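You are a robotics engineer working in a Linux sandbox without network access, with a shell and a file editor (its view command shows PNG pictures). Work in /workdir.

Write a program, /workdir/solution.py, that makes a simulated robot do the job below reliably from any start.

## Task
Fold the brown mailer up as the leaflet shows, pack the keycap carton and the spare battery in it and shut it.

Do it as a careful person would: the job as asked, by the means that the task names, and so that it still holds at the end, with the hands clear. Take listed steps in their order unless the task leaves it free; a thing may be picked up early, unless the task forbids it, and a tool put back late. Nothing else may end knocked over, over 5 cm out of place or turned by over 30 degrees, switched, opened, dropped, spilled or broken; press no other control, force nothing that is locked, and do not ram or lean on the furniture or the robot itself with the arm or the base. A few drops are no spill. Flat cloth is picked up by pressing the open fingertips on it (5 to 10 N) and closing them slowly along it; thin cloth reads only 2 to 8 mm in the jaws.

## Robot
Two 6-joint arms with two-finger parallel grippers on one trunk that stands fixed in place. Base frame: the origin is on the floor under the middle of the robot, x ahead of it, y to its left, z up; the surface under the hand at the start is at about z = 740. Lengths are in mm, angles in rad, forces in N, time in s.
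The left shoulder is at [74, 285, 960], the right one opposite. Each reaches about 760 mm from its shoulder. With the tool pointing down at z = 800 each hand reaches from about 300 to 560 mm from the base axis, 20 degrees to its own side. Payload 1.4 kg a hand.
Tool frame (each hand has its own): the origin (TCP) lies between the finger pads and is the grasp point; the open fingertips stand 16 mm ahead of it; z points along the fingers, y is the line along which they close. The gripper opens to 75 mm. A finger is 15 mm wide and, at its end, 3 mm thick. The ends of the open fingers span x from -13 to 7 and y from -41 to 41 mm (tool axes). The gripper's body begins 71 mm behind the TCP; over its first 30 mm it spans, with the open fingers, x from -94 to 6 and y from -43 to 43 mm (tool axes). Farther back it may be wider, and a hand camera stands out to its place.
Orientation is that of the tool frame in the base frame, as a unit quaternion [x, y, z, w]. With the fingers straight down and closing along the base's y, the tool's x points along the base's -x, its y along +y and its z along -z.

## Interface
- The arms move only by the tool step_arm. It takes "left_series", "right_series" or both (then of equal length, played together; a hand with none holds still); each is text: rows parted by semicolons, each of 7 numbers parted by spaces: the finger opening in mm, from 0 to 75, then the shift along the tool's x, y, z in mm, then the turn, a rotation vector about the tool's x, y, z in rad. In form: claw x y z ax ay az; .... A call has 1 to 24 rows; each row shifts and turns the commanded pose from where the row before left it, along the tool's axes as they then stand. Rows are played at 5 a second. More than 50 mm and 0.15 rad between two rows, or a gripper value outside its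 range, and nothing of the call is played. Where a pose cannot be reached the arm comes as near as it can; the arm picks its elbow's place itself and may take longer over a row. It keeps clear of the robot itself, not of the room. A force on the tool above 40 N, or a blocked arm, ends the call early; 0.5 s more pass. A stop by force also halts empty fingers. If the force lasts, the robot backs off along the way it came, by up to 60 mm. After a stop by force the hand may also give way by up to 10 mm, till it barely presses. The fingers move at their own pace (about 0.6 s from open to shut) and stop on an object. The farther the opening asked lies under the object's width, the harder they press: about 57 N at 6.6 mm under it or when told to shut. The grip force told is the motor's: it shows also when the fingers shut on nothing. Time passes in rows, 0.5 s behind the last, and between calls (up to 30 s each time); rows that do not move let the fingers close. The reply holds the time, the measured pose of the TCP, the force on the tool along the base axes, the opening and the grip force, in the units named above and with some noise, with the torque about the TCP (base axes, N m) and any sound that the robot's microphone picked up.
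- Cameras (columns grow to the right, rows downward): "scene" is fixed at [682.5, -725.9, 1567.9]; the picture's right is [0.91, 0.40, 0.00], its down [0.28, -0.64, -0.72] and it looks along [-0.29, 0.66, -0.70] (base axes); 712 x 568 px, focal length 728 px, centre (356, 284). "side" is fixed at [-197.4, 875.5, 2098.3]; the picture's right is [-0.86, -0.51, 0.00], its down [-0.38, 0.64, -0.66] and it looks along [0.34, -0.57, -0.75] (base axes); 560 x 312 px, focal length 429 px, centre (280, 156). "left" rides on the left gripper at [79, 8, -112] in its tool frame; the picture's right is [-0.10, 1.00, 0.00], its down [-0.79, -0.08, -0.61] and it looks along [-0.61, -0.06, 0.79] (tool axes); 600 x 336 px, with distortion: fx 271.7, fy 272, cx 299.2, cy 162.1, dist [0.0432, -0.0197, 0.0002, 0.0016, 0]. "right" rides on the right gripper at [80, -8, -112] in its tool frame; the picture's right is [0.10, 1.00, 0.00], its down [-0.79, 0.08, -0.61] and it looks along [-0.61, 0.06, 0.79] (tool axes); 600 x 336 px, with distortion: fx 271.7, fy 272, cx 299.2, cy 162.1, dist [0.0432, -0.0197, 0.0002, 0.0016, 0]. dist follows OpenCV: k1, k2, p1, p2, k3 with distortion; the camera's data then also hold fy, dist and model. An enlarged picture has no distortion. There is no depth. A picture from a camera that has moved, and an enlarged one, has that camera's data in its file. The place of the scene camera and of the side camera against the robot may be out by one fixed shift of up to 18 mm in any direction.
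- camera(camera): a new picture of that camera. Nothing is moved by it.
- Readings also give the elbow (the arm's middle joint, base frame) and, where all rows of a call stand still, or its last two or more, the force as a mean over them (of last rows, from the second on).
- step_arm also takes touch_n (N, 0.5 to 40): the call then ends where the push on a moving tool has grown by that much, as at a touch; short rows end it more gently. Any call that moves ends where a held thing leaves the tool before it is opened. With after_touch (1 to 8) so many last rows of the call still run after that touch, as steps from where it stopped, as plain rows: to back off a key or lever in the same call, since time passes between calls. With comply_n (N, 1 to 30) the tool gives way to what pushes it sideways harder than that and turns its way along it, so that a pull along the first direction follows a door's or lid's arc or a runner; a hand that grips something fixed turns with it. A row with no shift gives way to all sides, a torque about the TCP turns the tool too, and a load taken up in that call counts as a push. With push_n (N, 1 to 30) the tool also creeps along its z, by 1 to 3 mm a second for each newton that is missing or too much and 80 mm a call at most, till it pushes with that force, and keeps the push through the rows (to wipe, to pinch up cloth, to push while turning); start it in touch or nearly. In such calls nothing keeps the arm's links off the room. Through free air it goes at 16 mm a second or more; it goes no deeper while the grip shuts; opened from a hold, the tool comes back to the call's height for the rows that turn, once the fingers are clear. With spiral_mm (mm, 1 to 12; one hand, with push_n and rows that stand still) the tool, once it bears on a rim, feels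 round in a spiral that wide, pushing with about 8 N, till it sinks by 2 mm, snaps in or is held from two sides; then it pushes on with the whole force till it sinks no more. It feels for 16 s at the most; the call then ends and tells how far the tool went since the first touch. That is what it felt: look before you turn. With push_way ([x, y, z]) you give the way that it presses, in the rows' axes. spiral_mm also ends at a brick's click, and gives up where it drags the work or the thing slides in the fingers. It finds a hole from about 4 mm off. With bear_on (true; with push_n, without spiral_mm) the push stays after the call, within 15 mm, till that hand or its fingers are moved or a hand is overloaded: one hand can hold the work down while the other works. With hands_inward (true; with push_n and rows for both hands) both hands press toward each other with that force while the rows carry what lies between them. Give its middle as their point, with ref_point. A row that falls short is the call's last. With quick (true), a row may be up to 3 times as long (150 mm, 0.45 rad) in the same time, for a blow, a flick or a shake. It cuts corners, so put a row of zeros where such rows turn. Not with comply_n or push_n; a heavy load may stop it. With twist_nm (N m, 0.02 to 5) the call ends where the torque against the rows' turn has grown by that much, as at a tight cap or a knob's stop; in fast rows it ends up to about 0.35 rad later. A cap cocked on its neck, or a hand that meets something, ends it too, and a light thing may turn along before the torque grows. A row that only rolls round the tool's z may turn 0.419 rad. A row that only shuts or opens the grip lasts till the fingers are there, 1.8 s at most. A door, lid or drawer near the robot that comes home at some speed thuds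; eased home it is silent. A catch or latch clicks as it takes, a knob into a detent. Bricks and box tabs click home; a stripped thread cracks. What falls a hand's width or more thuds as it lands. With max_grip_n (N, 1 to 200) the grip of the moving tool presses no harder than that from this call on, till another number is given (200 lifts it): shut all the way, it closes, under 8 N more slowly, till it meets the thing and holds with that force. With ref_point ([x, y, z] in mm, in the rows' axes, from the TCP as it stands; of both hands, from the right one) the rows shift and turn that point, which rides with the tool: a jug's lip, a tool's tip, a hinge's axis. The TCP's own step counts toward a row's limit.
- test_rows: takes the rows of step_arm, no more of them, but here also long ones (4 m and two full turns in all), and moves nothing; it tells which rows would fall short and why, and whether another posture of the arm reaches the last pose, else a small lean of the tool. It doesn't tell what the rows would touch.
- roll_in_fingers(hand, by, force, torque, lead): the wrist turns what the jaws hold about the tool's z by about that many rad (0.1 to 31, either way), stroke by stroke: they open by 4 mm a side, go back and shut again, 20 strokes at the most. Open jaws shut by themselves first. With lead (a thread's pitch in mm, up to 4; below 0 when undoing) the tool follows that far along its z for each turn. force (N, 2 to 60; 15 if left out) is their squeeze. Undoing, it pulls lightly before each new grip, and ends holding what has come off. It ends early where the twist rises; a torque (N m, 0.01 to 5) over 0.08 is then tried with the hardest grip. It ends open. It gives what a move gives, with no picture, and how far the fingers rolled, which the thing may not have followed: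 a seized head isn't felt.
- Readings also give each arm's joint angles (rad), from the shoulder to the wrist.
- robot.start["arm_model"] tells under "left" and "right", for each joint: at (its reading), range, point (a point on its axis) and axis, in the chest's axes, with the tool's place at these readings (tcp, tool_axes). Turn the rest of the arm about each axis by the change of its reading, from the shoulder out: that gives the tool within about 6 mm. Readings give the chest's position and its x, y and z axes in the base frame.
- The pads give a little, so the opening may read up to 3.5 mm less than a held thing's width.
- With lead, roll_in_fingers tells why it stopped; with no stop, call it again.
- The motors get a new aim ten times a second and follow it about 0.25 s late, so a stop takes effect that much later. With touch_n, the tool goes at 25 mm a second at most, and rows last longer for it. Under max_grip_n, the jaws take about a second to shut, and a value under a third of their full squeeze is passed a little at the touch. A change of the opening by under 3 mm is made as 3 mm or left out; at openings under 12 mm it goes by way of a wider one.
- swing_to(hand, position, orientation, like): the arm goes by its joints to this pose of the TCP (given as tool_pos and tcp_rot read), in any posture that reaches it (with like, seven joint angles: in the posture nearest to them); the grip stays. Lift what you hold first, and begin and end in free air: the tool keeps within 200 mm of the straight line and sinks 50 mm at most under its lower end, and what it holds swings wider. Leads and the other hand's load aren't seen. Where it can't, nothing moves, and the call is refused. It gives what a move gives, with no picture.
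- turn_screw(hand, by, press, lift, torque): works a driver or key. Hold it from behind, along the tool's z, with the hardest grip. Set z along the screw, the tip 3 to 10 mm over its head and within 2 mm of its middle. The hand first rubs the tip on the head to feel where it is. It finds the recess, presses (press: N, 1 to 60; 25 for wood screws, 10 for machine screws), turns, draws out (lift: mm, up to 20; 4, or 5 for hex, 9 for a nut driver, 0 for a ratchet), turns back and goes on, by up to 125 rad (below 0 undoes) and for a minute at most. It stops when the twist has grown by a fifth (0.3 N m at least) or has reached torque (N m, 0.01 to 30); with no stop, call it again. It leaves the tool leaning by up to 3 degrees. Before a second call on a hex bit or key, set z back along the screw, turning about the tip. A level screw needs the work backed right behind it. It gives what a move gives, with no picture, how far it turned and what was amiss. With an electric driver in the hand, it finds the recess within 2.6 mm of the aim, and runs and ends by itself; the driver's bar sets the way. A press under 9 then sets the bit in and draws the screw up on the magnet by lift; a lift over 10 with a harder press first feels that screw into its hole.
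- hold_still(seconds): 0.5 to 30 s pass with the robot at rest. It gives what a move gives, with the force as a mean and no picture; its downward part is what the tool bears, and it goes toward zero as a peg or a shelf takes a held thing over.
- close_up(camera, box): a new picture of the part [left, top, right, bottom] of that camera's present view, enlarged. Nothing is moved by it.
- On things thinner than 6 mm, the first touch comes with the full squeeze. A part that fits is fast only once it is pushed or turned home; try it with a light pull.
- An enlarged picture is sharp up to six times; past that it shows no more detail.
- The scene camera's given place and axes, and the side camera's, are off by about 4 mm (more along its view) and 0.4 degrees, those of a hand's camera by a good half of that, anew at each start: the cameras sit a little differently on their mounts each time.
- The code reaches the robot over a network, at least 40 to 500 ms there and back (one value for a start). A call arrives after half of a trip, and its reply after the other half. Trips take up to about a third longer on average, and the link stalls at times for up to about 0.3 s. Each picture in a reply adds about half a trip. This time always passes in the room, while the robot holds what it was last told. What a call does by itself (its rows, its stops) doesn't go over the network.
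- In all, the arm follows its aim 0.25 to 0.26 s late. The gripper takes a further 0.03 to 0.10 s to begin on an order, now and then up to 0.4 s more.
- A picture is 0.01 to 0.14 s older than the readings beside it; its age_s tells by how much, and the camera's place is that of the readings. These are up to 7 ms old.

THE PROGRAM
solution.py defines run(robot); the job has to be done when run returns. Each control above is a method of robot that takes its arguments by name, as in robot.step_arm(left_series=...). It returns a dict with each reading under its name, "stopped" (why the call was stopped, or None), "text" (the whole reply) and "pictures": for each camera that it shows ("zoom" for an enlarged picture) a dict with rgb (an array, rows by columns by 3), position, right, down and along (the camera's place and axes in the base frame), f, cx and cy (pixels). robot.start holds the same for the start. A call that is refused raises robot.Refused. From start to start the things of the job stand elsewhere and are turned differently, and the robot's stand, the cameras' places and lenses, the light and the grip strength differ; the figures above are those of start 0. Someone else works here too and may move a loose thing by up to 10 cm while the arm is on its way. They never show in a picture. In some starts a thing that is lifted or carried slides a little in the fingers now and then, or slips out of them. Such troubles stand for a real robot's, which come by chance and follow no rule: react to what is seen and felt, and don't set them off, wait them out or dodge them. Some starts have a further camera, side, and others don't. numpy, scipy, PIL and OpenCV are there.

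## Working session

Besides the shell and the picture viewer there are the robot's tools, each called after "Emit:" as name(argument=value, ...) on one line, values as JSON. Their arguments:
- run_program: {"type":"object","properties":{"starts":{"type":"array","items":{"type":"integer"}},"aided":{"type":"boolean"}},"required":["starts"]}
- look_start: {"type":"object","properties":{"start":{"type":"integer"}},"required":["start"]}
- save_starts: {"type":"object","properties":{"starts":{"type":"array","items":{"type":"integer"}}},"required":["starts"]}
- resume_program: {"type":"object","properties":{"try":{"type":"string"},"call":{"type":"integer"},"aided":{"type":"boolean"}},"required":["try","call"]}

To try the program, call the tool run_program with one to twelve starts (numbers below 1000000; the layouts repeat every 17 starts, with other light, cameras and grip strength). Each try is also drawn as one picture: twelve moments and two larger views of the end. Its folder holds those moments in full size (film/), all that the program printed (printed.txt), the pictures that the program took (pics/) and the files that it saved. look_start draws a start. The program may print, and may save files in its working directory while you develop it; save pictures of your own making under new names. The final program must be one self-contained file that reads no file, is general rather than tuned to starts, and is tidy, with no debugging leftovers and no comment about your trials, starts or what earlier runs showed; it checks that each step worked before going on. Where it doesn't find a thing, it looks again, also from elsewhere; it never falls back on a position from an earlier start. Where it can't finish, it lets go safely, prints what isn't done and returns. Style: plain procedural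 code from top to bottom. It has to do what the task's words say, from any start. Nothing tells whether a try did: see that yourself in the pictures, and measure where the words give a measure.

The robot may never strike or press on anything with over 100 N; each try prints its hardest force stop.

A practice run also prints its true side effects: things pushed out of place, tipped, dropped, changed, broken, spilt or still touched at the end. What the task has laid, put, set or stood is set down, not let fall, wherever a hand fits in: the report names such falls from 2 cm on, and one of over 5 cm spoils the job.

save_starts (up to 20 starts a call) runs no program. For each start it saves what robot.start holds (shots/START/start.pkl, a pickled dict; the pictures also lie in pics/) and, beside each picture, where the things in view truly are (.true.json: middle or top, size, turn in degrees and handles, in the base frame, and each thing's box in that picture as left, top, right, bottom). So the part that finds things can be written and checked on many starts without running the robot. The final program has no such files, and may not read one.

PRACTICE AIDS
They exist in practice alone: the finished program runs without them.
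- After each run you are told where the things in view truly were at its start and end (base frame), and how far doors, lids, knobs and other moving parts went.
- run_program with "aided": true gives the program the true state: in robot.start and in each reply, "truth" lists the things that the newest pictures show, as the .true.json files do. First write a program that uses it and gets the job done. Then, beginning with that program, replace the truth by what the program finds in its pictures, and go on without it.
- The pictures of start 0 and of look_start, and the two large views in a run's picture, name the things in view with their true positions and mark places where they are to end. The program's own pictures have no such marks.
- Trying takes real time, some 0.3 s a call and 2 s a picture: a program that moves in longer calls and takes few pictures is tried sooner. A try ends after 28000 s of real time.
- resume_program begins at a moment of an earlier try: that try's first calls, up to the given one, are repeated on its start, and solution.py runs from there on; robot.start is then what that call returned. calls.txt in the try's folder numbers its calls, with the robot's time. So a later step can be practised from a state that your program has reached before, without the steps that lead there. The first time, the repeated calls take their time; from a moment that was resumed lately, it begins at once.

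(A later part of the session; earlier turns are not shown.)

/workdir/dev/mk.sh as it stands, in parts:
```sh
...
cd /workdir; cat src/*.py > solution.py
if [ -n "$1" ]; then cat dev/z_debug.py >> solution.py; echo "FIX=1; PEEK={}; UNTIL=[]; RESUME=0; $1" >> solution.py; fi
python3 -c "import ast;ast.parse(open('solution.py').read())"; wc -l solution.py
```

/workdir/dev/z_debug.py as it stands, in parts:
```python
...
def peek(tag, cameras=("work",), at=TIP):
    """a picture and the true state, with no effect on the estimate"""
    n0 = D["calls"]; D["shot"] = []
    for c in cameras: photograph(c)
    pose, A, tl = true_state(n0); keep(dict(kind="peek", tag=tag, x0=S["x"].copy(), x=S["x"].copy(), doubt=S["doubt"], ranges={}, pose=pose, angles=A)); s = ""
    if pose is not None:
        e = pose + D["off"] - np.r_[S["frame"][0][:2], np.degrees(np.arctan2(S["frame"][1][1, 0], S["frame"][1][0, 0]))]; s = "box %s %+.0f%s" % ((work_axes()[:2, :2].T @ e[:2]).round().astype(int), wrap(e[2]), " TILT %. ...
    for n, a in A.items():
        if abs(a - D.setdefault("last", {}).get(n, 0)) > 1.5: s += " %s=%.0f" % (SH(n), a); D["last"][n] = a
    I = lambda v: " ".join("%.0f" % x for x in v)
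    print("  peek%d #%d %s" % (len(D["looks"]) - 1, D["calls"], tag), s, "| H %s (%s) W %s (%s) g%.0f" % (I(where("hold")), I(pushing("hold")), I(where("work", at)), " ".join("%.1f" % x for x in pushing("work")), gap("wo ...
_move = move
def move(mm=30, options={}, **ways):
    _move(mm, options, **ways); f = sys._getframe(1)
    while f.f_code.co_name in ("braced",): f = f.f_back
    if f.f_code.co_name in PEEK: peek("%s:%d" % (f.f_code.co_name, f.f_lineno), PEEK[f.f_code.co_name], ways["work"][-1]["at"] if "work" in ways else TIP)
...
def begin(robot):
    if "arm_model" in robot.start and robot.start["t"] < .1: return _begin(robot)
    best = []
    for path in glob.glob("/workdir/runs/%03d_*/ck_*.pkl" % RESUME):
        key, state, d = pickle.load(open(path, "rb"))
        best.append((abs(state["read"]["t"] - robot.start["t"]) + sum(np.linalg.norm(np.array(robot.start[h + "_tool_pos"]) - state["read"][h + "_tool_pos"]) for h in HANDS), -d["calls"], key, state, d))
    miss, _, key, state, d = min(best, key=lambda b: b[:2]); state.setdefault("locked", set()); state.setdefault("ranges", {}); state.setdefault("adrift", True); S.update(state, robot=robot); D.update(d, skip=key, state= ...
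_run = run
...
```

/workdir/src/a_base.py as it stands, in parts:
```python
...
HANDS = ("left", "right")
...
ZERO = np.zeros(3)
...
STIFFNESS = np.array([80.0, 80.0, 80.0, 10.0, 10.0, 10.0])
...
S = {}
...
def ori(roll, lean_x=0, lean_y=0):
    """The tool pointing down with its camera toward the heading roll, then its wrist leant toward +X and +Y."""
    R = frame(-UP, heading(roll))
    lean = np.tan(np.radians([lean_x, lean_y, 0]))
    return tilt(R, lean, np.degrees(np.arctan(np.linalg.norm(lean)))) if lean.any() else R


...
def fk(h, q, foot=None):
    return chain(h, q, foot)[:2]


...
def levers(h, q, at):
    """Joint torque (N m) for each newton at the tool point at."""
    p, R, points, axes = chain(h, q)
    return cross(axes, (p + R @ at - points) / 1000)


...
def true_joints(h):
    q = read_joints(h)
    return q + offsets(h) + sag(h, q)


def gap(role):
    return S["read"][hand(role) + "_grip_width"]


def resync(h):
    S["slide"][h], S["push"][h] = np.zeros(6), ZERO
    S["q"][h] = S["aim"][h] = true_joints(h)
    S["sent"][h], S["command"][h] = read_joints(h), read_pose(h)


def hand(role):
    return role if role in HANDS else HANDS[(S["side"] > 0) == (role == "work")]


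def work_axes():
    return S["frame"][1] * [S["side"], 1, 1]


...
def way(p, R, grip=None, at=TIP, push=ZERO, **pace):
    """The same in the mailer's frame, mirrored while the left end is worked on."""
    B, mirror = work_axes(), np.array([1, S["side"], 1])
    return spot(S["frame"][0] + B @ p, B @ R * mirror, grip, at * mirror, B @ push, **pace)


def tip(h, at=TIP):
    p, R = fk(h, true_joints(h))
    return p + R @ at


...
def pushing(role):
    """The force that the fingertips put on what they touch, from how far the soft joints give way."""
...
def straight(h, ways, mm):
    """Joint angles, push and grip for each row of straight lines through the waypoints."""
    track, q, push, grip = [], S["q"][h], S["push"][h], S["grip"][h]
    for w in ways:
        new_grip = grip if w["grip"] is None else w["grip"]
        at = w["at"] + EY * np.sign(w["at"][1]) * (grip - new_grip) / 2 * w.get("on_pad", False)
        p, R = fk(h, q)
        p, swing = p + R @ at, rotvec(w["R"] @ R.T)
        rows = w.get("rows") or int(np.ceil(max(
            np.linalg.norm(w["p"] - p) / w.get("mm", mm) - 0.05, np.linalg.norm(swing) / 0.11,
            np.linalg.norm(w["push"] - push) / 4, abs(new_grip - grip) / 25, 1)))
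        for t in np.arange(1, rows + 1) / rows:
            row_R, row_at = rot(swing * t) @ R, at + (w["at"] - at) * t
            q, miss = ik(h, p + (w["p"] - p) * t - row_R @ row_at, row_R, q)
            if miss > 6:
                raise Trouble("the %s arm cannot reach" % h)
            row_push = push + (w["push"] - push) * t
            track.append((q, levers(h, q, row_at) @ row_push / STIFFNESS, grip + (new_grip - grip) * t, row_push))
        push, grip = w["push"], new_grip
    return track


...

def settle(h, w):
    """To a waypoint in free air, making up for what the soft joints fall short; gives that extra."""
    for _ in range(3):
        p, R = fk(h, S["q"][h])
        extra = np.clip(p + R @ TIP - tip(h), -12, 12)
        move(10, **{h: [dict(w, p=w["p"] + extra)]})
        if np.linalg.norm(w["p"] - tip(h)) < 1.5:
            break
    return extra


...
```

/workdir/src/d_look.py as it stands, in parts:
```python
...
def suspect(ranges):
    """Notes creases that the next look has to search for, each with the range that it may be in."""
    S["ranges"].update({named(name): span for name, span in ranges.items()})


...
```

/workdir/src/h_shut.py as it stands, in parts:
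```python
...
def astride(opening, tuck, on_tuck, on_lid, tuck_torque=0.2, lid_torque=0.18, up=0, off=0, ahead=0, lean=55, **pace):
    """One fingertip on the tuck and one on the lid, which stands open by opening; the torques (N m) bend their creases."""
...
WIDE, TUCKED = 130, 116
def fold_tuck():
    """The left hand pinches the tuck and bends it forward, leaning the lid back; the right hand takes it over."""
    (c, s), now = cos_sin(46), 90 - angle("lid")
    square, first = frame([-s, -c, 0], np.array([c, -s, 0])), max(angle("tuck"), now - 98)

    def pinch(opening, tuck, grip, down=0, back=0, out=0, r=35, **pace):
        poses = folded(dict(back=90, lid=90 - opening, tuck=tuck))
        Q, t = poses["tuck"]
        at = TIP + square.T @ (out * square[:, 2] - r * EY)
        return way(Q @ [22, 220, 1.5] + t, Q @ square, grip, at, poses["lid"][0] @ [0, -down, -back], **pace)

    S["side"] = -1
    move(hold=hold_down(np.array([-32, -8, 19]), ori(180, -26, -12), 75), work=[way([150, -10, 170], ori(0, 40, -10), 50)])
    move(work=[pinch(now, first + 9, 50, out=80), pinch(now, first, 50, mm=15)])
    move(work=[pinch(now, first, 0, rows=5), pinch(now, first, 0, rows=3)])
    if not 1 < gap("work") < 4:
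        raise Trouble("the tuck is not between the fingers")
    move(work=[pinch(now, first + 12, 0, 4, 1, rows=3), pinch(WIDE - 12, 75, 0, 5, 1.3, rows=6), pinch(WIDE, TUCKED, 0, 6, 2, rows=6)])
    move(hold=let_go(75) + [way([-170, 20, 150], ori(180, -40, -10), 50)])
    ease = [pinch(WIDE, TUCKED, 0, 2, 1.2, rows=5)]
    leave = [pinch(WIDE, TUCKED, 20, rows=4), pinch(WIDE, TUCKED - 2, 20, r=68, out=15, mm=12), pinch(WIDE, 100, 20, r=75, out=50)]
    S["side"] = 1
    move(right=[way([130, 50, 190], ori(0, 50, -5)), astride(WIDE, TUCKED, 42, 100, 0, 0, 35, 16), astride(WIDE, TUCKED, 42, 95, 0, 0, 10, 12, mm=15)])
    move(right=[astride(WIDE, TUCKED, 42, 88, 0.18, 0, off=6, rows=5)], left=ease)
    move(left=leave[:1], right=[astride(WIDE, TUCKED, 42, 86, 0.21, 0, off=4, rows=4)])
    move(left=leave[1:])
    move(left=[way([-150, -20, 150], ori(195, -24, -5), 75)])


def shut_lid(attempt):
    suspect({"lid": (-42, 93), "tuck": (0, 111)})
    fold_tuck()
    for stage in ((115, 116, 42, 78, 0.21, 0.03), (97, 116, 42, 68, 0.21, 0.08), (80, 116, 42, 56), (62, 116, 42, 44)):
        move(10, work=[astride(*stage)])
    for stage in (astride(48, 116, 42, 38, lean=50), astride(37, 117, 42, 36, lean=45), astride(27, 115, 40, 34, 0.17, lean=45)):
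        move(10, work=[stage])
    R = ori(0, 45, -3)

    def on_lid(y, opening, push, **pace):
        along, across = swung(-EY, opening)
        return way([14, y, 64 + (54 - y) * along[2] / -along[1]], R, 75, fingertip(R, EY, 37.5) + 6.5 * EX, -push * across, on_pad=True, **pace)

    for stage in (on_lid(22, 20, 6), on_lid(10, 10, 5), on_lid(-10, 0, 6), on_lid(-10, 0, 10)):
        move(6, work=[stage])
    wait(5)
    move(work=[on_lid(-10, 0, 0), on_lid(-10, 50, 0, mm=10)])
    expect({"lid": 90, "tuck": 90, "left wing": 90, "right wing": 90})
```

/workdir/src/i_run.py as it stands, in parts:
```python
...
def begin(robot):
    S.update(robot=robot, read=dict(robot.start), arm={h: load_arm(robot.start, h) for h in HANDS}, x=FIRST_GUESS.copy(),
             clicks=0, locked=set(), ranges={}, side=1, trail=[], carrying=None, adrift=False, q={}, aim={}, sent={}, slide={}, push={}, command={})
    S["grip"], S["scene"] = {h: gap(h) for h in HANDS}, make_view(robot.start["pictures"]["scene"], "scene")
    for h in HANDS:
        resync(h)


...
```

```bash
cd /workdir && cat src/e_table.py && cat src/f_fold.py
```

```text
# ---------------------------------------------------------------- the table, and sliding the mailer on it

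MIDDLE = np.array([0.0, 55.0, 0.0])
OUTLINE = np.c_[RIM[::4, 1:3], 0 * RIM[::4, 0]]


def map_table(views):
    """Notes for each place how far it is from the table's end, and from what stands on its far side."""
    grid, wood, seen = table_grid(0, 5), 0, 0
    for view in views:
        tint, ok = top_view(view, view["tint"], grid)
        wood, seen = wood + ok * (tint > 0.75 * np.median(view["tint"][(view["tint"] > 0.3) & ~view["dark"]])), seen + ok
    _, patch, stats, _ = cv2.connectedComponentsWithStats(((wood <= seen / 2) | (wood < 2)).astype(np.uint8))
    free = (patch == 0) | (stats[patch, cv2.CC_STAT_AREA] < 600)
    for name, mask in (("support", free), ("room", free | (grid[..., 0] < 560))):
        S[name] = 5 * cv2.distanceTransform(mask.astype(np.uint8), cv2.DIST_L2, 5)


def margin(name, points):
    cells = np.clip(np.round((points[..., :2] + [0, 750]) / 5).astype(int), 0, np.array(S[name].shape) - 1)
    return S[name][cells[..., 0], cells[..., 1]]


def work_place(wanted, borne):
    """The pose nearest to the wanted one at which the table bears these points of the mailer."""
    poses = pose_grid(np.array(wanted, float), np.arange(-100, 101, 5), np.arange(-15, 16, 5))
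    lacking = np.maximum(15 - margin("support", carry_all(np.c_[borne, np.zeros(len(borne))], ZERO, poses)), 0).sum(1)
    return poses[(np.linalg.norm((poses - wanted) * [2, 1, 4], axis=1) + 20 * lacking).argmin()]


def next_stroke(pose, goal):
    """The next pose on the way: the blank is turned where there is room for it, a part of the turn at a time."""
    here, there = carry(MIDDLE, ZERO, pose), carry(MIDDLE, ZERO, goal)
    left = wrap(goal[2] - pose[2])
    if abs(left) > 20:
        places = table_grid(-TABLE, 10).reshape(-1, 3)
        lacking = 3 * np.maximum(250 - margin("room", places), 0) + 10 * np.maximum(100 - margin("support", places), 0)
        there = places[(np.linalg.norm(places - there, axis=1) + lacking).argmin()]
        left *= (np.linalg.norm(there - here) < 50) / np.ceil(abs(left) / 40)
    middle = here + (there - here) / np.ceil(np.linalg.norm(there - here) / 160 + 1e-6)
    return np.r_[(middle - turn(UP, pose[2] + left) @ MIDDLE)[:2], pose[2] + left]


def swept_places(pose, goals):
    """Where the blank's outline passes on its way through the goals."""
    poses = [pose]
    for goal in goals:
        for _ in range(8):
            poses += list(np.linspace(poses[-1], next_stroke(poses[-1], goal), 5))
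    return carry_all(OUTLINE, ZERO, np.array(poses)).reshape(-1, 3)


def slide_points(pose, goal, panels):
    """For each hand a point of the flat card to press on: far apart, over the table and within easy reach."""
    flat = cv2.erode(FACES[[NAMES.index(name) for name in panels]].max(0), np.ones((35, 35)))
    rows, columns = np.nonzero(flat[::5, ::5])
    points = np.c_[5 * columns - 230, 5 * rows - 130, np.full(len(rows), TABLE + 2)]
    path, chosen = carry_all(points, ZERO, np.linspace(pose, goal, 5)), {}
    for h, out in zip(HANDS, (1, -1)):
        far = np.maximum(np.linalg.norm(path[..., :2] - S["arm"][h]["points"][0, :2], axis=2) - 420, 0)
        awkward = far + np.maximum(260 - path[..., 0], 0) + 4 * np.maximum(20 - margin("support", path), 0)
        chosen[h] = points[(out * path[..., 1] - 3 * awkward).min(0).argmax()]
    return chosen


def slide_stroke(goal, panels):
    """Both hands slide the card to the goal, the one with the longer way pressing harder; then they make up for their lag."""
    pose, R = S["x"][BOX:BOX + 3].copy(), {"left": ori(90, 0, 20), "right": ori(-90, 0, -20)}
    steps = np.linspace(pose, goal, int(np.linalg.norm((goal - pose) * [1, 1, 3]) / 12) + 4)
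    paths = {h: carry_all(point[None], ZERO, steps)[:, 0] for h, point in slide_points(pose, goal, panels).items()}
    swing(**{h: spot(paths[h][0] + 60 * UP, R[h], 0) for h in HANDS})
    move(**{h: [spot(path[0] + 10 * UP, R[h]), spot(path[0], R[h], mm=5), spot(path[0], R[h], push=-4 * UP, rows=2)] for h, path in paths.items()})
    lengths, ways, press = {h: np.linalg.norm(path[-1] - path[0]) for h, path in paths.items()}, {}, {}
    for h in HANDS:
        path = paths[h] = paths[h] + tip(h) - paths[h][0]
        press[h] = 6 + 7 * lengths[h] / max(lengths.values())
        ways[h] = [spot(path[0], R[h], push=-press[h] * UP, rows=3)]
        for i, (a, b) in enumerate(zip(path, path[1:]), 1):
            ways[h].append(spot(b, R[h], push=press[h] * (0.42 * (b - a) / (np.linalg.norm(b - a) + 0.1) - UP), rows=3 if i == 1 else 1))
    for _ in range(4):
        move(**ways)
        lags = {h: (paths[h][-1] - tip(h)) * [1, 1, 0] for h in HANDS}
        if max(map(np.linalg.norm, lags.values())) < 4:
            break
        ways = {h: [dict(ways[h][-1], p=ways[h][-1]["p"] + np.clip(lags[h], -15, 15), rows=3)] for h in HANDS}
    move(**{h: [spot(tip(h), R[h], push=-press[h] * UP, rows=3), spot(tip(h), R[h]), spot(tip(h) + 60 * UP, R[h])] for h in HANDS})


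def slide_mailer(goal, panels):
    for _ in range(12):
        pose = S["x"][BOX:BOX + 3]
        if np.linalg.norm(pose[:2] - goal[:2]) < 8 and abs(wrap(pose[2] - goal[2])) < 2.5:
            return
        aim = next_stroke(pose, goal)
        slide_stroke(aim, panels)
        S["x"][BOX:BOX + 3] = aim
        use_frame([*aim[:2], -90] if abs(wrap(aim[2] + 90)) > 15 else aim)
        rest()
        look()


# ---------------------------------------------------------------- folding

LID_BACK = (-45, 21)


def rest():
    """Both hands go to where they are clear of the mailer and their cameras see it."""
    move(work=[way([115, -20, 145], ori(-15, 14, -5), 0)], hold=[way([-115, -20, 145], ori(195, -14, -5), 0)])
    anchor()
    S["trail"] = []


def hold_down(p, R, above=90):
    """The holding hand's way down onto the point p, on which it then presses."""
    S["hold"] = way(p, R)
    return [way(p + above * UP, R, 0), way(p + 10 * UP, R), way(p, R, mm=5), brace(ZERO)]


def brace(push, rows=4):
    return dict(S["hold"], push=work_axes() @ push - 16 * UP, rows=rows)


def let_go(above=90):
    return [dict(S["hold"], p=S["hold"]["p"] + z * UP) for z in (0, 12, above)]


def panel(name, **angles):
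    """The turn and shift of a wall or the lid in the mailer's frame."""
    return folded({**{crease: angle(crease) for crease in ("front", "back", "lid")}, **angles})[name]


def swung(out, angle):
    """Directions along and across a flap that points out when flat and is raised by angle."""
    c, s = cos_sin(angle)
    return out * c + UP * s, UP * c - out * s


def edge_way(flap, angle, press, lift, rock=24, yaw=4, deep=0, beyond=0, z=0, down=0, grip=62, back=7, **pace):
    """The outer finger's pad against a flap's far edge, pressing toward the crease and lifting."""
    out, along = flap["out"], flap["along"]
    R = turn(cross(out, along), yaw) @ tilt(tilt(frame(-UP, along), along, rock), out, back)
    radial, across = swung(out, angle)
    return way(flap["crease"] + z * UP + radial * (flap["reach"] + beyond), R, grip, fingertip(R, out, grip / 2) + [6.5, 0, -deep],
               across * lift - radial * press - UP * down, on_pad=True, **pace)


def catch_edge(flap, press):
    """Presses the pad against the flat card's edge and rocks it, so that the edge rides up onto the pad."""
    touch = edge_way(flap, 0, 0, 0, 0, -9, beyond=8, z=-3, mm=4)
    move(work=[edge_way(flap, 0, 0, 0, 0, -9, beyond=10, z=6), touch])
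    z = where("work", touch["at"])[2] - 0.5
    move(hold=[brace(flap["out"] * press / 2, 6)],
         work=[edge_way(flap, 0, 0, 0, 0, -9, beyond=6, z=z, rows=1), edge_way(flap, 0, 3, 0, 0, -9, z=z, down=1, rows=3),
               edge_way(flap, 0, press, 0, 0, -9, z=z, down=1.5, rows=3)])
    move(work=[edge_way(flap, 0, press, 0, 24, -9, z=z, down=3, rows=8)])
    move(work=[edge_way(flap, 0, press, 0, z=z, down=2, rows=5)])


def raise_front(attempt):
    flap = dict(crease=np.array([55, -54, 0]), out=-EY, along=EX, reach=60)
    leant = tilt(ori(-107), [-1, 0.3, 0], 35)
    holding = hold_down(np.array([-14, 38, 2]), leant, 50)
    suspect({"front": (0, 111), "left front ear": (-24, 6), "right front ear": (-24, 6)})
    move(hold=[way([-120, 30, 100], leant)])
    if angle("front") < 15:
        swing(work=edge_way(flap, 0, 0, 0, 0, -9, beyond=10, z=35))
        move(hold=holding)
        catch_edge(flap, 8)
        move(work=[edge_way(flap, 6, 8, 1.8, deep=5, rows=3), edge_way(flap, 16, 8, 4.4, deep=5, rows=3),
                   edge_way(flap, 30, 7, 4.6, deep=5, rows=4), edge_way(flap, 55, 4, 4.6, 26, 0, 8, rows=5)])
        expect({"front": 50})
        glance({"front": (0, 75)})
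        if angle("front") < 30:
            raise Trouble("the front wall's edge slipped off the finger")
    else:
        behind = min(angle("front") - 10, 55)
        swing(work=edge_way(flap, behind, 0, 0, 26, 0, 8, 8, z=50))
        move(hold=holding)
        move(work=[edge_way(flap, behind, 0, 0, 26, 0, 8, 8, mm=10), edge_way(flap, 55, 2, 4.6, 26, 0, 10, mm=5)])
    R = ori(0, 30, -5)

    def over(angle, r, push=0, grip=34, mm=8):
        radial, across = swung(-EY, angle)
        return way([63, -54, 0] + r * radial, R, grip, fingertip(R, -EY, grip / 2) + 6 * EX, push * across, mm=mm, on_pad=True)

    move(hold=[brace(-3 * EY)], work=[edge_way(flap, 70, 1, 4.5, 28, 0, 14, grip=55, mm=5), over(90, 46, 5, 40)])
    move(work=[over(120, 50, 5), over(144, 52, 10)])
    wait(12)
    move(hold=[brace(ZERO)], work=[over(130, 52, 2), over(100, 52), over(80, 52), over(80, 100, mm=20)])
    move(hold=let_go(), work=[way([150, -20, 120], R)])
    expect({"front": 82})


def lid_height():
    Q, t = panel("lid")
    return (Q @ [80, 212, 1.5] + t)[2]


def raise_back(attempt):
    out, along = heading(70.4), heading(-19.6)
    point, leant, upright = np.array([-8, -16, 2]), ori(180, -20, -26), ori(180, -20, -5)
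    holding = [way(point + [0, 3, 10], upright), way(point + [0, 0, 8], leant)] + hold_down(point, leant)[2:]
    R = tilt(tilt(frame(-UP, along), along, 10), out, 5)
    pad = fingertip(R, out, 31) + 6 * EX

    def edge(off, z, press=0, down=0, **pace):
        return way([96, 207, z] + out * off, R, 62, pad, -out * press - UP * down, **pace)

    def lift(angle, x, r, press=0, push=0, z=0, mm=8):
        radial, across = swung(EY, angle)
        return way([x, 54, z] + r * radial, R, 62, pad, push * across - press * (radial + 0.35 * EX), mm=mm)

    def under(angle, x, r, press=0, push=0, z=0, R=ori(0, 35, 22), mm=12):
        radial, across = swung(EY, angle)
        return way([x, 54, z] + r * radial, R, 0, fingertip(R, -EY, 2.5), push * across - press * radial, mm=mm)

    suspect({"front": (54, 99), "back": (0, 111), "lid": LID_BACK, "left back ear": (-24, 6), "right back ear": (-24, 6)})
    swing(hold=way(point + [-25, 5, 80], upright, 0), work=way([170, 120, 110], R, 0))
    move(hold=holding)
    if lid_height() < 12:
        move(work=[edge(8, 35), edge(8, 6), edge(8, -1, mm=4), edge(-1, -1, mm=4)])
        move(hold=[brace(2 * out)], work=[edge(-2, -1, 3, 7, rows=4), edge(-2, -1, 5, 2, rows=3), edge(-2, -1, 5, rows=2)])
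        move(work=[lift(angle, 95, 150, 4.8, 1.7, -1, 4) for angle in (10, 22, 35)])
        move(hold=[brace(ZERO)], work=[lift(22, 95, 153, 1, 0.5, -2), lift(15, 98, 160), lift(15, 108, 165)])
        expect({"back": 8})
        glance({"back": (0, 24)})
        if lid_height() < 8:
            raise Trouble("the lid's edge slipped off the finger")
    low, start = tilt(frame(-UP, along), along, 35), np.clip(angle("back") - 12, 8, 55)
    stages = [(25, 83, 156, 4, 1.5, -16, low, 6), (45, 83, 154, 3, 1.5, -16, low, 8), (60, 83, 152, 2, 1.5, -16, low),
              (75, 83, 135, 1, 1.5, 0, ori(0, 35, 0)), (90, 83, 130, 1, 1.5), (105, 80, 115, 1, 1.7), (115, 70, 85, 1, 2.3),
              (122, 62, 55, 1, 3.5), (142, 62, 55, 0, 10)]
    move(work=[under(start + 12, 110 + 1.4 * (start - 8), 180, R=low, mm=20), under(start, 105, 170, z=-16, R=low, mm=15),
               under(start, 85, 160, z=-16, R=low, mm=8), under(start, 83, 158, 4, z=-16, R=low, mm=8)])
    move(work=[under(*stage) for stage in stages if stage[0] > start])
    wait(12)
    move(work=[under(125, 62, 55, 0, 2, mm=8), under(95, 62, 55, mm=8), under(60, 62, 55, mm=15), under(60, 170, 60, mm=40),
               way([190, 50, 70], ori(0, 35, 0)), way([180, -10, 110], ori(0, 25, -8))])
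    move(hold=[S["hold"], way(point + [0, 3, 8], leant), way([-30, -5, 10], ori(180, -25, -10)), way([-60, -5, 90], ori(180, -25, -10))])
    expect({"back": 82, "lid": -18})


# For each ear: its angle, how far out and up it is pushed, the hand's lean toward X and Y, and the push.
EAR_STROKES = {
    "back": [(-14, 95, 22, 28, 18), (-38, 46, 18, 28, 22), (-10, 38, 18, 28, 25, 1), (35, 37, 18, 34, 10, 2),
             (80, 37, 18, 35, -10, 2.3), (120, 37, 18, 30, -20, 2.3), (150, 37, 18, 30, -28, 2.3)],
    "front": [(-22, 95, 30, 30, -5), (-42, 48, 20, 30, -10), (-10, 38, 18, 30, -18, 1), (35, 37, 18, 34, -12, 2),
              (80, 37, 18, 35, 0, 2.3), (120, 37, 18, 35, 10, 2.3), (145, 37, 18, 35, 14, 2.3)]}
EAR_FOLDED = 80


def fold_ears(attempt):
    def behind(wall, angle, r, up, lean_x, lean_y, push=0):
        (Q, t), (radial, across) = panel(wall), swung(EX, angle)
        point = [85, (54 + up) * (1 if wall == "back" else -1), 1.5] + r * radial
        return way(Q @ point + t, ori(-160, lean_x, lean_y), 0, push=push * Q @ across)

    suspect({"front": (48, 99), "back": (48, 99), "lid": LID_BACK, "front ear": (-15, 120), "back ear": (-15, 120)})
    move(hold=hold_down(np.array([-46, -3, 2]), ori(180, -20, -8)),
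         work=[way([180, -10, 110], ori(-30, 25, -8)), way([200, 0, 70], ori(-100, 25, 0)), way([190, 30, 45], ori(-160, 28, 10))])
    for wall, strokes in EAR_STROKES.items():
        if angle(wall + " ear") < EAR_FOLDED:
            move(work=[behind(wall, *stroke) for stroke in strokes[:2]])
            move(10, work=[behind(wall, *stroke) for stroke in strokes[2:]])
            wait(4 + 6 * attempt)
            move(14, work=[behind(wall, *stroke[:5]) for stroke in strokes[5:3:-1]]
                 + [behind(wall, 60, 60, 25, *strokes[4][3:5]), behind(wall, 35, 100, 40, *strokes[4][3:5])])
            expect({wall + " ear": 86})
    move(hold=let_go(), work=[way([190, -30, 100], ori(-90, 25, 0)), way([170, -10, 110], ori(0, 25, -8))])


def straighten_walls():
    """Folding the ears has bent both walls outward; this pushes them upright again."""
    def wing(back, x=100, off=5, push=0):
        Q, t = panel("lid", back=back)
        return way(Q @ [x, 205, 1.5] + t + [0, off, -18], ori(0, 35, 5), 0, push=-push * EY)

    def front(angle, r, off, push=0, x=60):
        radial, across = swung(-EY, angle)
        return way([x, -54, 1.5] + r * radial + off * across, ori(0, 35, -8), 0, push=push * across)

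    if angle("back") < 82:
        now = angle("back")
        move(work=[way([200, 40, 110], ori(0, 35, 5)), wing(now, 190, 25), wing(now, 100, 25)])
        move(12, work=[wing(now), wing(max(now, 78), push=0.5), wing(92, push=1.5), wing(75), wing(75, 190)])
        expect({"back": 83})
    if angle("front") < 82:
        move(work=[way([190, -20, 90], ori(0, 35, -8)), front(55, 55, -8, x=140), front(55, 50, -8)])
        move(12, work=[front(75, 48, -6, 1), front(90, 48, -6, 3), front(60, 50, -8), front(55, 55, -8, x=140)])
        expect({"front": 85})
    move(work=[way([200, -30, 100], ori(0, 35, -8))])


def lift_side_flap():
    flap = dict(crease=np.array([88.3, -8, 0]), out=EX, along=-EY, reach=127)
    move(work=[edge_way(flap, 0, 0, 0, 0, -9, beyond=10, z=45)])
    catch_edge(flap, 6)
    move(work=[edge_way(flap, 4, 5, 0.8, deep=5, rows=3), edge_way(flap, 14, 4, 1.4, deep=5, rows=4),
               edge_way(flap, 30, 3, 1.5, deep=5, rows=5), edge_way(flap, 55, 1.5, 1.5, 26, 0, 10, rows=6)])
    expect({"outer": 45, "top": 12, "inner": 10})
    glance({"outer": (0, 66)})
    if angle("outer") < 25:
        raise Trouble("the side flap's edge slipped off the finger")
    move(hold=[brace(EX)], work=[edge_way(flap, 85, 0, 1.5, 26, 0, 14, -3, back=12, rows=6)])
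    move(15, work=[edge_way(flap, 65, 0, 0, 26, 0, 14, -1, back=12), edge_way(flap, 50, 0, 0, 26, 0, 0, 23, back=12)])
    expect({"outer": 37, "top": 2, "inner": 1})


def side_finger(which, x, z, lean, grip=0, push=ZERO):
    """One fingertip of the hand that reaches over the side wall from the front: the inner (-1) or the outer one (1)."""
    R = ori(-90, lean, -25)
    return way([x, 4, z], R, grip, fingertip(R, which * EX, grip / 2), push, on_pad=True)


def roll_side_wall():
    """The fingers push the side flap upright; then, opening, they roll its end over and down."""
    def outside(angle, r, lean, push=0, grip=0):
        radial, across = swung(EX, angle)
        return side_finger(1 if grip else -1, *([88.3, 0, 1.5] + r * radial - 3 * across)[::2], lean, grip, push * across)

    def rolled(angle, lean, grip, push_x, push_z):
        radial, across = swung(EX, 90 + angle)
        point = [88.3 - 6.8 * angle / 150, 0, 62.5] + 45 * radial - 2 * across
        return side_finger(-1, *point[::2], lean, grip, np.array([push_x, 0, push_z]))

    now, bent = angle("outer"), angle("top") > 30
    suspect({"outer": (0, 96), "top": (45, 90), "inner": (45, 108)})
    if bent:
        move(work=[side_finger(1, 200, 110, 35, 75), side_finger(1, 180, 35, 35, 75), outside(now - 15, 55, 35, 0, 75)])
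        move(10, work=[outside(now, 48, 35, 2, 75), outside(max(now, 70), 46, 35, 3, 75), outside(90, 46, 35, 3.5, 75), outside(90, 44, 20, 3, 68)])
    else:
        move(work=[way([215, 0, 130], ori(-90, 25, -25), 0), outside(now - 22, 135, 28), outside(now - 14, 105, 28)])
        move(12, work=[outside(now, 105, 28, 1), outside(70, 105, 25, 1.6), outside(90, 106, 22, 2)])
        move(10, work=[rolled(20, 18, 12, -3.3, -1.2), rolled(45, 14, 45, -2.5, -2.5), rolled(65, 12, 64, -1.5, -3.2), rolled(90, 12, 62, 0, -3.5)])
    move(8, work=[rolled(105, 11, 56, -1, -3.4), rolled(120, 10, 50, -1.5, -3), rolled(135, 9, 42, -2, -2.5), rolled(150, 8, 32, -2.5, -2)])


def lock_side_wall():
    """The fingers pinch the rolled wall together and the palm presses it down, so that its tabs click into the floor."""
    def palm(z, grip, push, lean=0, x=85, **pace):
        return way([x, y, z], ori(-90, lean, -45), grip, at, push, **pace)

    at, y = np.array([6, 0, -58]), -22
    move(5, work=[palm(69, 29, [-2, 1.5, -1], x=77), palm(69, 29, [-2, 1.5, -1], x=77, rows=2)])
    y = where("work", at)[1]
    move(work=[palm(67, 0, ZERO, rows=4), palm(67, 0, ZERO, rows=5)])
    move(options=dict(max_grip_n=8), work=[palm(65, 0, -6 * UP, -2, rows=4), palm(64, 0, -16 * UP, -2, rows=5), palm(64, 0, -16 * UP, -2, rows=4)])
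    move(options=dict(max_grip_n=200), work=[palm(64, 22, -16 * UP, -2, rows=3), palm(64, 22, -16 * UP, -2, rows=2)])
    if S["clicks"] < 2:
        move(work=[palm(64, 22, -21 * UP, -5, rows=3), palm(64, 22, -21 * UP, -5, rows=3)])
    move(hold=[brace(ZERO, 6)], work=[palm(66, 22, ZERO, rows=6), palm(70, 32, ZERO, rows=2), way([85, 0, 90], ori(-90, 0, -25))])


SIDE_WALL = ("front ear", "back ear", "outer", "top", "inner")


def build_side(attempt):
    suspect({"lid": LID_BACK, "outer": (0, 60)})
    move(hold=hold_down(np.array([-28, 0, 2]), ori(180, -32, -3)), work=[way([180, -10, 130], ori(0, 25, -8))])
    if angle("outer") < 20 and angle("top") < 30:
        straighten_walls()
        lift_side_flap()
    roll_side_wall()
    try:
        lock_side_wall()
    finally:
        if S["clicks"] >= 2:
            S["locked"] |= {named(name) for name in SIDE_WALL}
            expect(dict.fromkeys(SIDE_WALL + ("front", "back"), 90))
    move(hold=let_go(), work=[way([140, -10, 120], ori(-45, 20, -15), 0)])
```

```bash
cd /workdir && cat runs/078_start5/log.txt | tail -40; ls runs | tail -20
```

```text
resumed achieve shut the lid L 426 miss 2.4
== achieve shut the lid L #426 t881
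  peek0 #428 fold_tuck:1443 box [ 2 -1] +0 Rinner=86 Lwing=90 Rtop=93 Router=90 lid=-24 Rfe=90 Rbe=90 Linner=86 back=90 Rwing=90 front=90 Lfe=90 | H -27 -8 24 (1 1 -18) W 152 -12 169 (-0.5 0.2 -0.4) g50
  peek1 #430 fold_tuck:1444 box [ 2 -1] +0 Ltop=94 | H -27 -8 24 (1 1 -18) W 23 97 155 (0.7 -0.7 0.6) g50
  peek2 #432 fold_tuck:1445 box [ 2 -1] +0 tuck=9 lid=-18 | H -27 -8 24 (1 1 -18) W 22 90 159 (0.0 0.7 -0.2) g2
  peek3 #434 fold_tuck:1448 box [ 2 -1] +0 tuck=114 lid=-37 | H -27 -8 24 (1 1 -18) W 22 120 151 (-3.0 2.5 -8.5) g2
  peek4 #436 fold_tuck:1449 box [ 1 -1] +0 Lbe=90 Louter=90 | H -171 19 149 (0 -0 -0) W 22 86 158 (-2.9 2.2 -8.5) g2
  peek5 #438 fold_tuck:1453 box [-1 -1] +0 | H -22 86 158 (3 2 -8) W 26 106 157 (-0.5 0.4 -0.4) g56
  peek6 #440 fold_tuck:1454 box [-1 -1] +0 lid=-39 | H -24 87 154 (2 3 -3) W 28 108 145 (-0.5 -1.3 -4.4) g50
  peek7 #442 fold_tuck:1455 box [-1 -3] +0 Lwing=84 tuck=127 lid=-35 | H -24 86 150 (1 2 0) W 30 100 138 (-0.5 -0.8 -4.4) g50
  peek8 #444 fold_tuck:1456 box [-1 -3] +0 tuck=129 lid=-33 | H -58 26 199 (-0 -1 1) W 30 98 137 (-0.7 -0.3 -4.4) g50
  peek9 #446 fold_tuck:1457 box [-1 -3] +0 | H -151 -20 150 (-0 -0 0) W 30 97 137 (-0.9 -0.2 -4.4) g50
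  peek10 #448 shut_lid:1464 box [-1 -3] +0 tuck=141 lid=-21 | H -151 -19 149 (-0 -0 0) W 24 50 143 (-0.1 0.1 -2.7) g44
  peek11 #450 shut_lid:1464 box [-1 -3] +0 tuck=136 lid=-10 | H -151 -19 149 (-0 -0 0) W 24 28 142 (-0.1 -0.2 -2.5) g47
  peek12 #452 shut_lid:1464 box [-3 -9] -5 tuck=133 lid=-6 | H -151 -19 149 (0 -0 0) W 24 1 130 (0.3 -1.0 -1.7) g55
  peek13 #454 shut_lid:1464 box [ -6 -19] -11 tuck=88 lid=-15 | H -151 -19 149 (0 -0 0) W 28 -24 103 (0.4 -0.7 -0.3) g61
  peek14 #456 shut_lid:1466 box [-13 -21] -10 tuck=91 lid=-13 | H -151 -19 149 (0 -0 -0) W 31 -28 88 (-1.4 -0.5 -2.7) g64
  peek15 #458 shut_lid:1466 box [-28 -27] -9 tuck=95 lid=-11 | H -151 -19 149 (-0 -0 -0) W 30 -29 75 (-1.4 -0.2 -3.5) g64
  peek16 #460 shut_lid:1466 box [-35 -34] -5 tuck=97 lid=-9 | H -151 -19 150 (0 -0 -0) W 27 -25 67 (-2.1 0.1 -4.8) g67
  peek17 #462 shut_lid:1474 box [-44 -47] -8 tuck=104 lid=-6 | H -151 -19 150 (0 -0 -0) W 26 2 56 (1.2 -2.2 -2.1) g75
  peek18 #464 shut_lid:1474 box [-44 -50] -8 | H -151 -19 150 (0 -0 -0) W 27 -4 56 (-0.9 -0.7 -4.0) g75
  peek19 #466 shut_lid:1474 box [-46 -57] -8 TILT 1 tuck=103 lid=-4 | H -151 -19 150 (0 -0 -0) W 24 -14 57 (-2.4 -0.3 -7.9) g75
  peek20 #468 shut_lid:1474 box [-45 -58] -9 | H -151 -19 150 (0 -0 -0) W 23 -13 57 (-1.4 -1.2 -10.8) g75
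  peek21 #471 shut_lid:1476 box [-48 -68] -13 tuck=82 lid=-11 | H -151 -18 150 (0 0 -1) W 17 -9 140 (-0.9 0.1 -1.2) g75
   lag [-1.  1.  0.] [ 9. 11.  5.]
 look22 #475 t956 achieve:1539 sh-0.59 2.9s box [413  94 304] moved [ 21 106  36] err [ 93.7 118.9  69.3] TILT 14 FIXBOX Rinner=87(+3) Lwing=84(+6) tuck=108(+3) lid=-20(+105)! Linner=86(+4) Ltop=93(-3) Rwing=68(+22)!
Not finished: could not shut the lid
  peek23 #478 end box [0 0] +0 TILT 13 | H -139 -29 145 (0 0 -0) W 41 99 150 (2.1 0.6 -1.0) g51
done t956 calls 478 real 121
067_start14
067_start15
067_start2
067_start4
067_start5
067_start7
067_start9
068_start0
068_start5
069_start0
069_start5
070_start5
071_start5
072_start5
073_start5
074_start5
075_start5
076_start5
077_start5
078_start5
```

```bash
cd /workdir && python3 - <<'E'
import re
p='src/a_base.py'; s=open(p).read()
s=s.replace('''            track.append((q, levers(h, q, row_at) @ row_push / STIFFNESS, grip + (new_grip - grip) * t, row_push))''',
'''            track.append((q, levers(h, q, row_at) @ row_push / STIFFNESS + S["trim"][h], grip + (new_grip - grip) * t, row_push))''')
s=s.replace('''    S["slide"][h], S["push"][h] = np.zeros(6), ZERO
''','''    S["slide"][h], S["trim"][h], S["push"][h] = np.zeros(6), np.zeros(6), ZERO
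''')
s=s.replace('''def settle(h, w):''','''def trim(h, gain=0.7):
    """From now on the joints are commanded farther by a part of what they have fallen short."""
    S["trim"][h] = S["trim"][h] + gain * (S["q"][h] - true_joints(h))


def settle(h, w):''')
open(p,'w').write(s)
p='src/i_run.py'; s=open(p).read()
s=s.replace("slide={}, push={},","slide={}, trim={}, push={},")
open(p,'w').write(s)
p='src/h_shut.py'; s=open(p).read()
a=s.index('    move(right=[way([130, 50, 190]'); b=s.index('    R = ori(0, 45, -3)')
s=s[:a]+'''    move(right=[way([130, 50, 190], ori(0, 50, -5)), astride(WIDE, TUCKED, 42, 100, 0, 0, 35, 16), astride(WIDE, TUCKED, 42, 95, 0, 0, 10, 12, mm=15)])
    move(work=[astride(WIDE, TUCKED, 42, 88, 0.11, 0, off=6, rows=5)], left=ease)
    move(left=leave[:1], work=[astride(WIDE, TUCKED, 42, 88, 0.14, 0, off=4, rows=4)])
    trim("right")
    move(left=leave[1:], work=[astride(WIDE, TUCKED, 42, 88, 0.14, 0, off=3, rows=2)])
    trim("right")
    move(left=[way([-150, -20, 150], ori(195, -24, -5), 75)], work=[astride(WIDE, TUCKED, 42, 88, 0.14, 0, off=2, rows=2)])


def shut_lid(attempt):
    suspect({"lid": (-42, 93), "tuck": (0, 111)})
    fold_tuck()
    for opening in (121, 112, 103, 94, 85, 76, 67, 58, 50, 43, 37, 32, 27):
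        trim("right")
        on_lid = np.interp(opening, [30, 42, 55, 70, 85, 100, 130], [37, 40, 50, 62, 76, 85, 88])
        move(8, work=[astride(opening, TUCKED, 42, on_lid, 0.13, np.interp(opening, [60, 110], [0.11, 0]), lean=np.interp(opening, [37, 62], [45, 55]))])
'''+s[b:]
open(p,'w').write(s)
p='dev/z_debug.py'; s=open(p).read()
s=s.replace('state.setdefault("adrift", True);','state.setdefault("adrift", True); state.setdefault("trim", {h: np.zeros(6) for h in HANDS});')
s=s.replace('''" ".join("%.1f" % x for x in pushing("work")), gap("work")))''','''" ".join("%.1f" % x for x in pushing("work")), gap("work")), "lag", I(work_axes().T @ (tip(hand("work"), at) - (lambda p, R: p + R @ at)(*fk(hand("work"), S["q"][hand("work")])))))''')
open(p,'w').write(s)
E
bash dev/mk.sh 'PEEK=dict(fold_tuck=("left",), shut_lid=("left",)); UNTIL=[]; RESUME=76'; cat dev/t4.py | head -60
```

```text
1695 solution.py
exec(open('/workdir/dev/dry2.py').read())
A, B = eval(sys.argv[1]) if len(sys.argv) > 1 else ([338, -60, -95], [378, 0, -90])
setup(); at(A); rest(); go(raise_front, 0); go(raise_back, 0); at(B); rest()
for S["side"] in (1, -1): go(fold_ears, 0)
expect({"front": 70, "back": 70})
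for S["side"] in (1, -1): go(build_side, 0); expect({"outer": 51, "top": 52, "inner": 62}); go(build_side, 1)
S["support"] = S["room"] = np.full((180, 300), 500.)
gap = lambda h: 2; held = lambda n: True
photograph = lambda c: None
def fit_item(v, n, p, b=0): return (np.array(p, float) if abs(p[2]) < 400 else np.r_[p[:2], 0 if n == "battery" else 90]), 1
S["battery"], S["carton"] = np.array([370, 330, 0.]), np.array([370, -330, 0.])
S["locked"] = {"left inner"}
for n, S["side"] in zip(ITEMS, (-1, 1)): go(pack, n)
for S["side"] in (1, -1): go(fold_wing, 0)
go(shut_lid, 0); print(D)
```

Emit:
resume_program(try="076_start5", call=426, aided=true)

```text
start 5: the program ran to its end; ended at 992 s after 65 calls; force stops 0; side effects: none; picture: runs/079_start5/film.png
truly, at the start (base frame, mm): brown mailer middle [495.0, 5.0, 741.0], turned 118.0 degrees; keycap carton middle [457.0, -424.0, 748.0], turned -98.0 degrees; brown mailer inside top [491.0, 3.0, 743.0], turned 118.0 degrees; spare battery middle [529.0, 231.0, 749.0], turned -106.0 degrees; brown mailer tuck flap middle [277.0, -111.0, 741.0], turned to -0.0 degrees (shut 90.0, open 0.0); brown mailer lid middle [347.0, -74.0, 741.0], turned to -0.0 degrees (shut 90.0, open 0.0); brown mailer left lid wing middle [394.0, -162.0, 741.0], turned to 0.0 degrees (shut 90.0, open 0.0); brown mailer right lid wing middle [300.0, 14.0, 741.0], turned to 0.0 degrees (shut 90.0, open 0.0); brown mailer back wall middle [420.0, -35.0, 741.0], turned to -0.0 degrees (shut 90.0, open 0.0); brown mailer left back ear middle [473.0, -130.0, 741.0], turned to 0.0 degrees (shut 90.0, open 0.0); brown mailer right back ear middle [370.0, 62.0, 741.0], turned to 0.0 degrees (shut 90.0, open 0.0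); brown mailer left outer wall middle [551.0, -100.0, 741.0], turned to -0.0 degrees (shut 90.0, open 0.0); brown mailer right inner wall middle [407.0, 169.0, 741.0], turned to 0.0 degrees (shut 90.0, open 0.0); brown mailer left wall top middle [567.0, -129.0, 741.0], turned to 0.0 degrees (shut 90.0, open 0.0); pass stamp middle [0.0, 690.0, 889.0], turned 0.0 degrees; brown mailer left inner wall middle [583.0, -159.0, 741.0], turned to 0.0 degrees (shut 90.0, open 0.0)
truly, at the end (base frame, mm): brown mailer middle [459.0, 58.0, 741.0], turned -127.0 degrees; keycap carton middle [469.0, 25.0, 751.0], turned 53.0 degrees; brown mailer inside top [462.0, 56.0, 743.0], turned -127.0 degrees; spare battery middle [506.0, 93.0, 752.0], turned 143.0 degrees; brown mailer tuck flap middle [489.0, 36.0, 922.0], turned to 58.8 degrees (shut 90.0, open 0.0); brown mailer right lid wing middle [441.0, -25.0, 856.0], turned to 89.0 degrees (shut 90.0, open 0.0); brown mailer front wall middle [416.0, 90.0, 772.0], turned to 90.2 degrees (shut 90.0, open 0.0); brown mailer lid middle [505.0, 24.0, 855.0], turned to -1.7 degrees (shut 90.0, open 0.0); brown mailer left lid wing middle [534.0, 100.0, 856.0], turned to 86.4 degrees (shut 90.0, open 0.0); brown mailer right wall top middle [408.0, -10.0, 802.0], turned to 92.4 degrees (shut 90.0, open 0.0); brown mailer left wall top middle [510.0, 126.0, 802.0], turned to 93.3 degrees (shut 90.0, open 0.0); brown mailer right inner wall middle [410.0, -7.0, 772.0], turned to 87.0 degrees (shut 90.0, open 0.0); brown mailer left inner wall middle [508.0, 123.0, 772.0], turned to 86.0 degrees (shut 90.0, open 0.0); brown mailer right outer wall middle [406.0, -13.0, 772.0], turned to 89.6 degrees (shut 90.0, open 0.0); brown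 mailer left outer wall middle [512.0, 129.0, 772.0], turned to 89.6 degrees (shut 90.0, open 0.0); brown mailer back wall middle [503.0, 26.0, 772.0], turned to 89.2 degrees (shut 90.0, open 0.0)
truly, parts that move: brown mailer tuck flap turns from 90 (shut) to 0 (open) degrees: -0 at the start, -0.9 to 126 on the way, 58.8 at the end; brown mailer lid turns from 90 (shut) to 0 (open) degrees: -0 at the start, -38.8 to 34.4 on the way, -1.7 at the end; brown mailer left lid wing turns from 90 (shut) to 0 (open) degrees: 0 at the start, 0 to 89.9 on the way, 86.4 at the end; brown mailer right lid wing turns from 90 (shut) to 0 (open) degrees: 0 at the start, 0 to 93.2 on the way, 89 at the end; brown mailer back wall turns from 90 (shut) to 0 (open) degrees: -0 at the start, -0 to 91.3 on the way, 89.2 at the end; brown mailer left back ear turns from 90 (shut) to 0 (open) degrees: 0 at the start, 0 to 89.5 on the way, 89.5 at the end; brown mailer right back ear turns from 90 (shut) to 0 (open) degrees: 0 at the start, 0 to 89.5 on the way, 89.5 at the end; brown mailer left outer wall turns from 90 (shut) to 0 (open) degrees: -0 at the start, -0 to 89.6 on the way, 89.6 at the end
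```

```bash
cd /workdir && cat runs/079_start5/log.txt | cut -c1-200
```

```text
resumed achieve shut the lid L 426 miss 2.4
== achieve shut the lid L #426 t881
  peek0 #428 fold_tuck:1448 box [ 2 -1] +0 Rinner=86 Lwing=90 Rtop=93 Router=90 lid=-24 Rfe=90 Rbe=90 Linner=86 back=90 Rwing=90 front=90 Lfe=90 | H -27 -6 24 (1 1 -18) W 152 -11 169 (-0.6 0.3 -0.6) g
  peek1 #430 fold_tuck:1449 box [ 2 -1] +0 Ltop=94 | H -27 -6 24 (1 1 -18) W 23 97 158 (0.1 -0.2 0.1) g50 lag 1 -2 1
  peek2 #432 fold_tuck:1450 box [ 2 -1] +0 tuck=10 lid=-19 | H -27 -6 24 (1 1 -18) W 23 93 159 (-0.1 0.5 0.0) g2 lag 1 -6 2
  peek3 #434 fold_tuck:1453 box [ 2 -1] +0 tuck=114 lid=-38 | H -27 -6 24 (1 1 -18) W 22 121 150 (-2.8 2.1 -8.5) g2 lag -0 -1 7
  peek4 #436 fold_tuck:1454 box [ 1 -1] +0 Lbe=90 Louter=90 | H -171 19 148 (-0 -0 0) W 22 86 158 (-3.1 2.3 -8.6) g2 lag 0 -2 6
  peek5 #438 fold_tuck:1458 box [-1 -1] +0 | H -22 86 158 (3 2 -8) W 27 106 157 (-0.6 0.4 -0.4) g56 lag 1 -1 2
  peek6 #440 fold_tuck:1459 box [-1 -1] +0 | H -24 87 154 (2 3 -3) W 20 86 154 (-0.2 -1.5 -2.6) g50 lag 2 5 -1
  peek7 #442 fold_tuck:1460 box [-1 -1] +0 Lwing=85 tuck=122 lid=-33 | H -24 87 154 (1 2 0) W 21 78 152 (-1.0 -0.2 -3.5) g50 lag 3 -3 -3
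  peek8 #444 fold_tuck:1462 box [-2 -1] +0 | H -58 26 198 (1 0 -0) W 20 78 153 (-1.3 -0.0 -3.8) g47 lag 2 -3 -2
  peek9 #446 fold_tuck:1464 box [-2  0] +1 | H -152 -20 149 (0 -0 -0) W 18 80 153 (-1.2 0.1 -3.6) g47 lag 0 -1 -2
  peek10 #448 shut_lid:1473 box [-2  0] +1 tuck=120 lid=-26 | H -152 -20 149 (0 -0 -0) W 17 70 158 (-0.8 0.3 -2.8) g42 lag -1 4 0
  peek11 #450 shut_lid:1473 box [-2  0] +1 lid=-19 | H -152 -20 149 (0 -0 -0) W 17 54 159 (0.2 -0.2 -2.4) g42 lag -1 3 0
  peek12 #452 shut_lid:1473 box [-2  0] +1 lid=-12 | H -152 -19 149 (0 -0 -0) W 18 39 157 (-0.1 0.1 -2.3) g42 lag -0 3 0
  peek13 #454 shut_lid:1473 box [-2  0] +1 tuck=118 lid=-7 | H -152 -19 150 (0 -0 -0) W 18 25 155 (-0.2 0.1 -2.1) g42 lag -0 3 2
  peek14 #456 shut_lid:1473 box [-2  0] +1 lid=0 | H -152 -19 150 (0 -0 -0) W 18 11 149 (-0.5 0.1 -2.5) g42 lag -0 3 2
  peek15 #458 shut_lid:1473 box [-2  0] +1 lid=7 | H -152 -19 150 (0 -0 -0) W 17 -2 142 (-0.7 -0.0 -3.1) g45 lag -1 3 4
  peek16 #460 shut_lid:1473 box [-3  0] +1 tuck=120 lid=16 | H -152 -19 150 (0 -0 -1) W 17 -13 132 (-0.8 -0.4 -3.8) g48 lag -1 3 4
  peek17 #462 shut_lid:1473 box [-3  0] +1 tuck=122 lid=22 | H -152 -19 150 (0 -0 -1) W 17 -21 119 (-0.6 -0.6 -3.6) g52 lag -1 4 2
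  peek18 #464 shut_lid:1473 box [-2 -2] +1 tuck=125 lid=25 | H -152 -19 150 (0 -0 -1) W 17 -27 108 (-1.0 -0.6 -5.2) g57 lag -1 5 2
  peek19 #466 shut_lid:1473 box [-2 -2] +0 lid=28 | H -152 -18 150 (0 -0 -1) W 17 -30 96 (-0.3 -1.4 -4.2) g60 lag -1 6 2
  peek20 #468 shut_lid:1473 box [-4 -2] +0 tuck=121 | H -152 -19 150 (0 -0 -1) W 18 -32 89 (-2.6 -0.5 -7.6) g63 lag 0 8 4
  peek21 #470 shut_lid:1473 box [-11  -3] +2 tuck=119 lid=30 | H -152 -19 150 (0 -0 -1) W 15 -34 82 (-2.1 -1.0 -6.6) g64 lag -3 7 5
  peek22 #472 shut_lid:1473 box [-16  -4] +4 Lwing=86 tuck=117 lid=34 | H -152 -19 150 (0 0 -1) W 15 -35 74 (-1.5 -1.6 -6.3) g65 lag -3 7 6
  peek23 #474 shut_lid:1481 box [-23  -9] +1 tuck=101 lid=28 | H -152 -19 150 (0 0 -1) W 3 29 91 (0.8 -6.7 -8.4) g75 lag -11 7 16
  peek24 #476 shut_lid:1481 box [-24 -11] -1 | H -152 -19 150 (0 0 -1) W 4 23 90 (0.2 -5.8 -8.5) g75 lag -10 13 18
   #477 stopped in row 4 (right hand): the arm was blocked (hand on something outside); the commanded pose is now the measured one
shut the lid: stopped in row 4 (right hand): the arm was blocked (hand on something outside); the commanded pose is now the measured one
   anchored [-0. -0. -1.] [-7. -2. -5.] -> [-0. -0. -1.] [3. 1. 5.]
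 look25 #488 t985 achieve:1546 sh0.51 3.5s box [432  64 242] moved [ 40  77 -25] err [-13.1   5.1   8.6] FIXBOX Rinner=87(+3) tuck=59 lid=-2(-4) Linner=86(+4) Ltop=93(-3)
Not finished: could not shut the lid
  peek26 #491 end box [0 0] +0 | H 5 -81 144 (-0 -0 0) W 194 50 150 (-1.1 0.3 -3.2) g0 lag -2 2 5
done t985 calls 491 real 186
```

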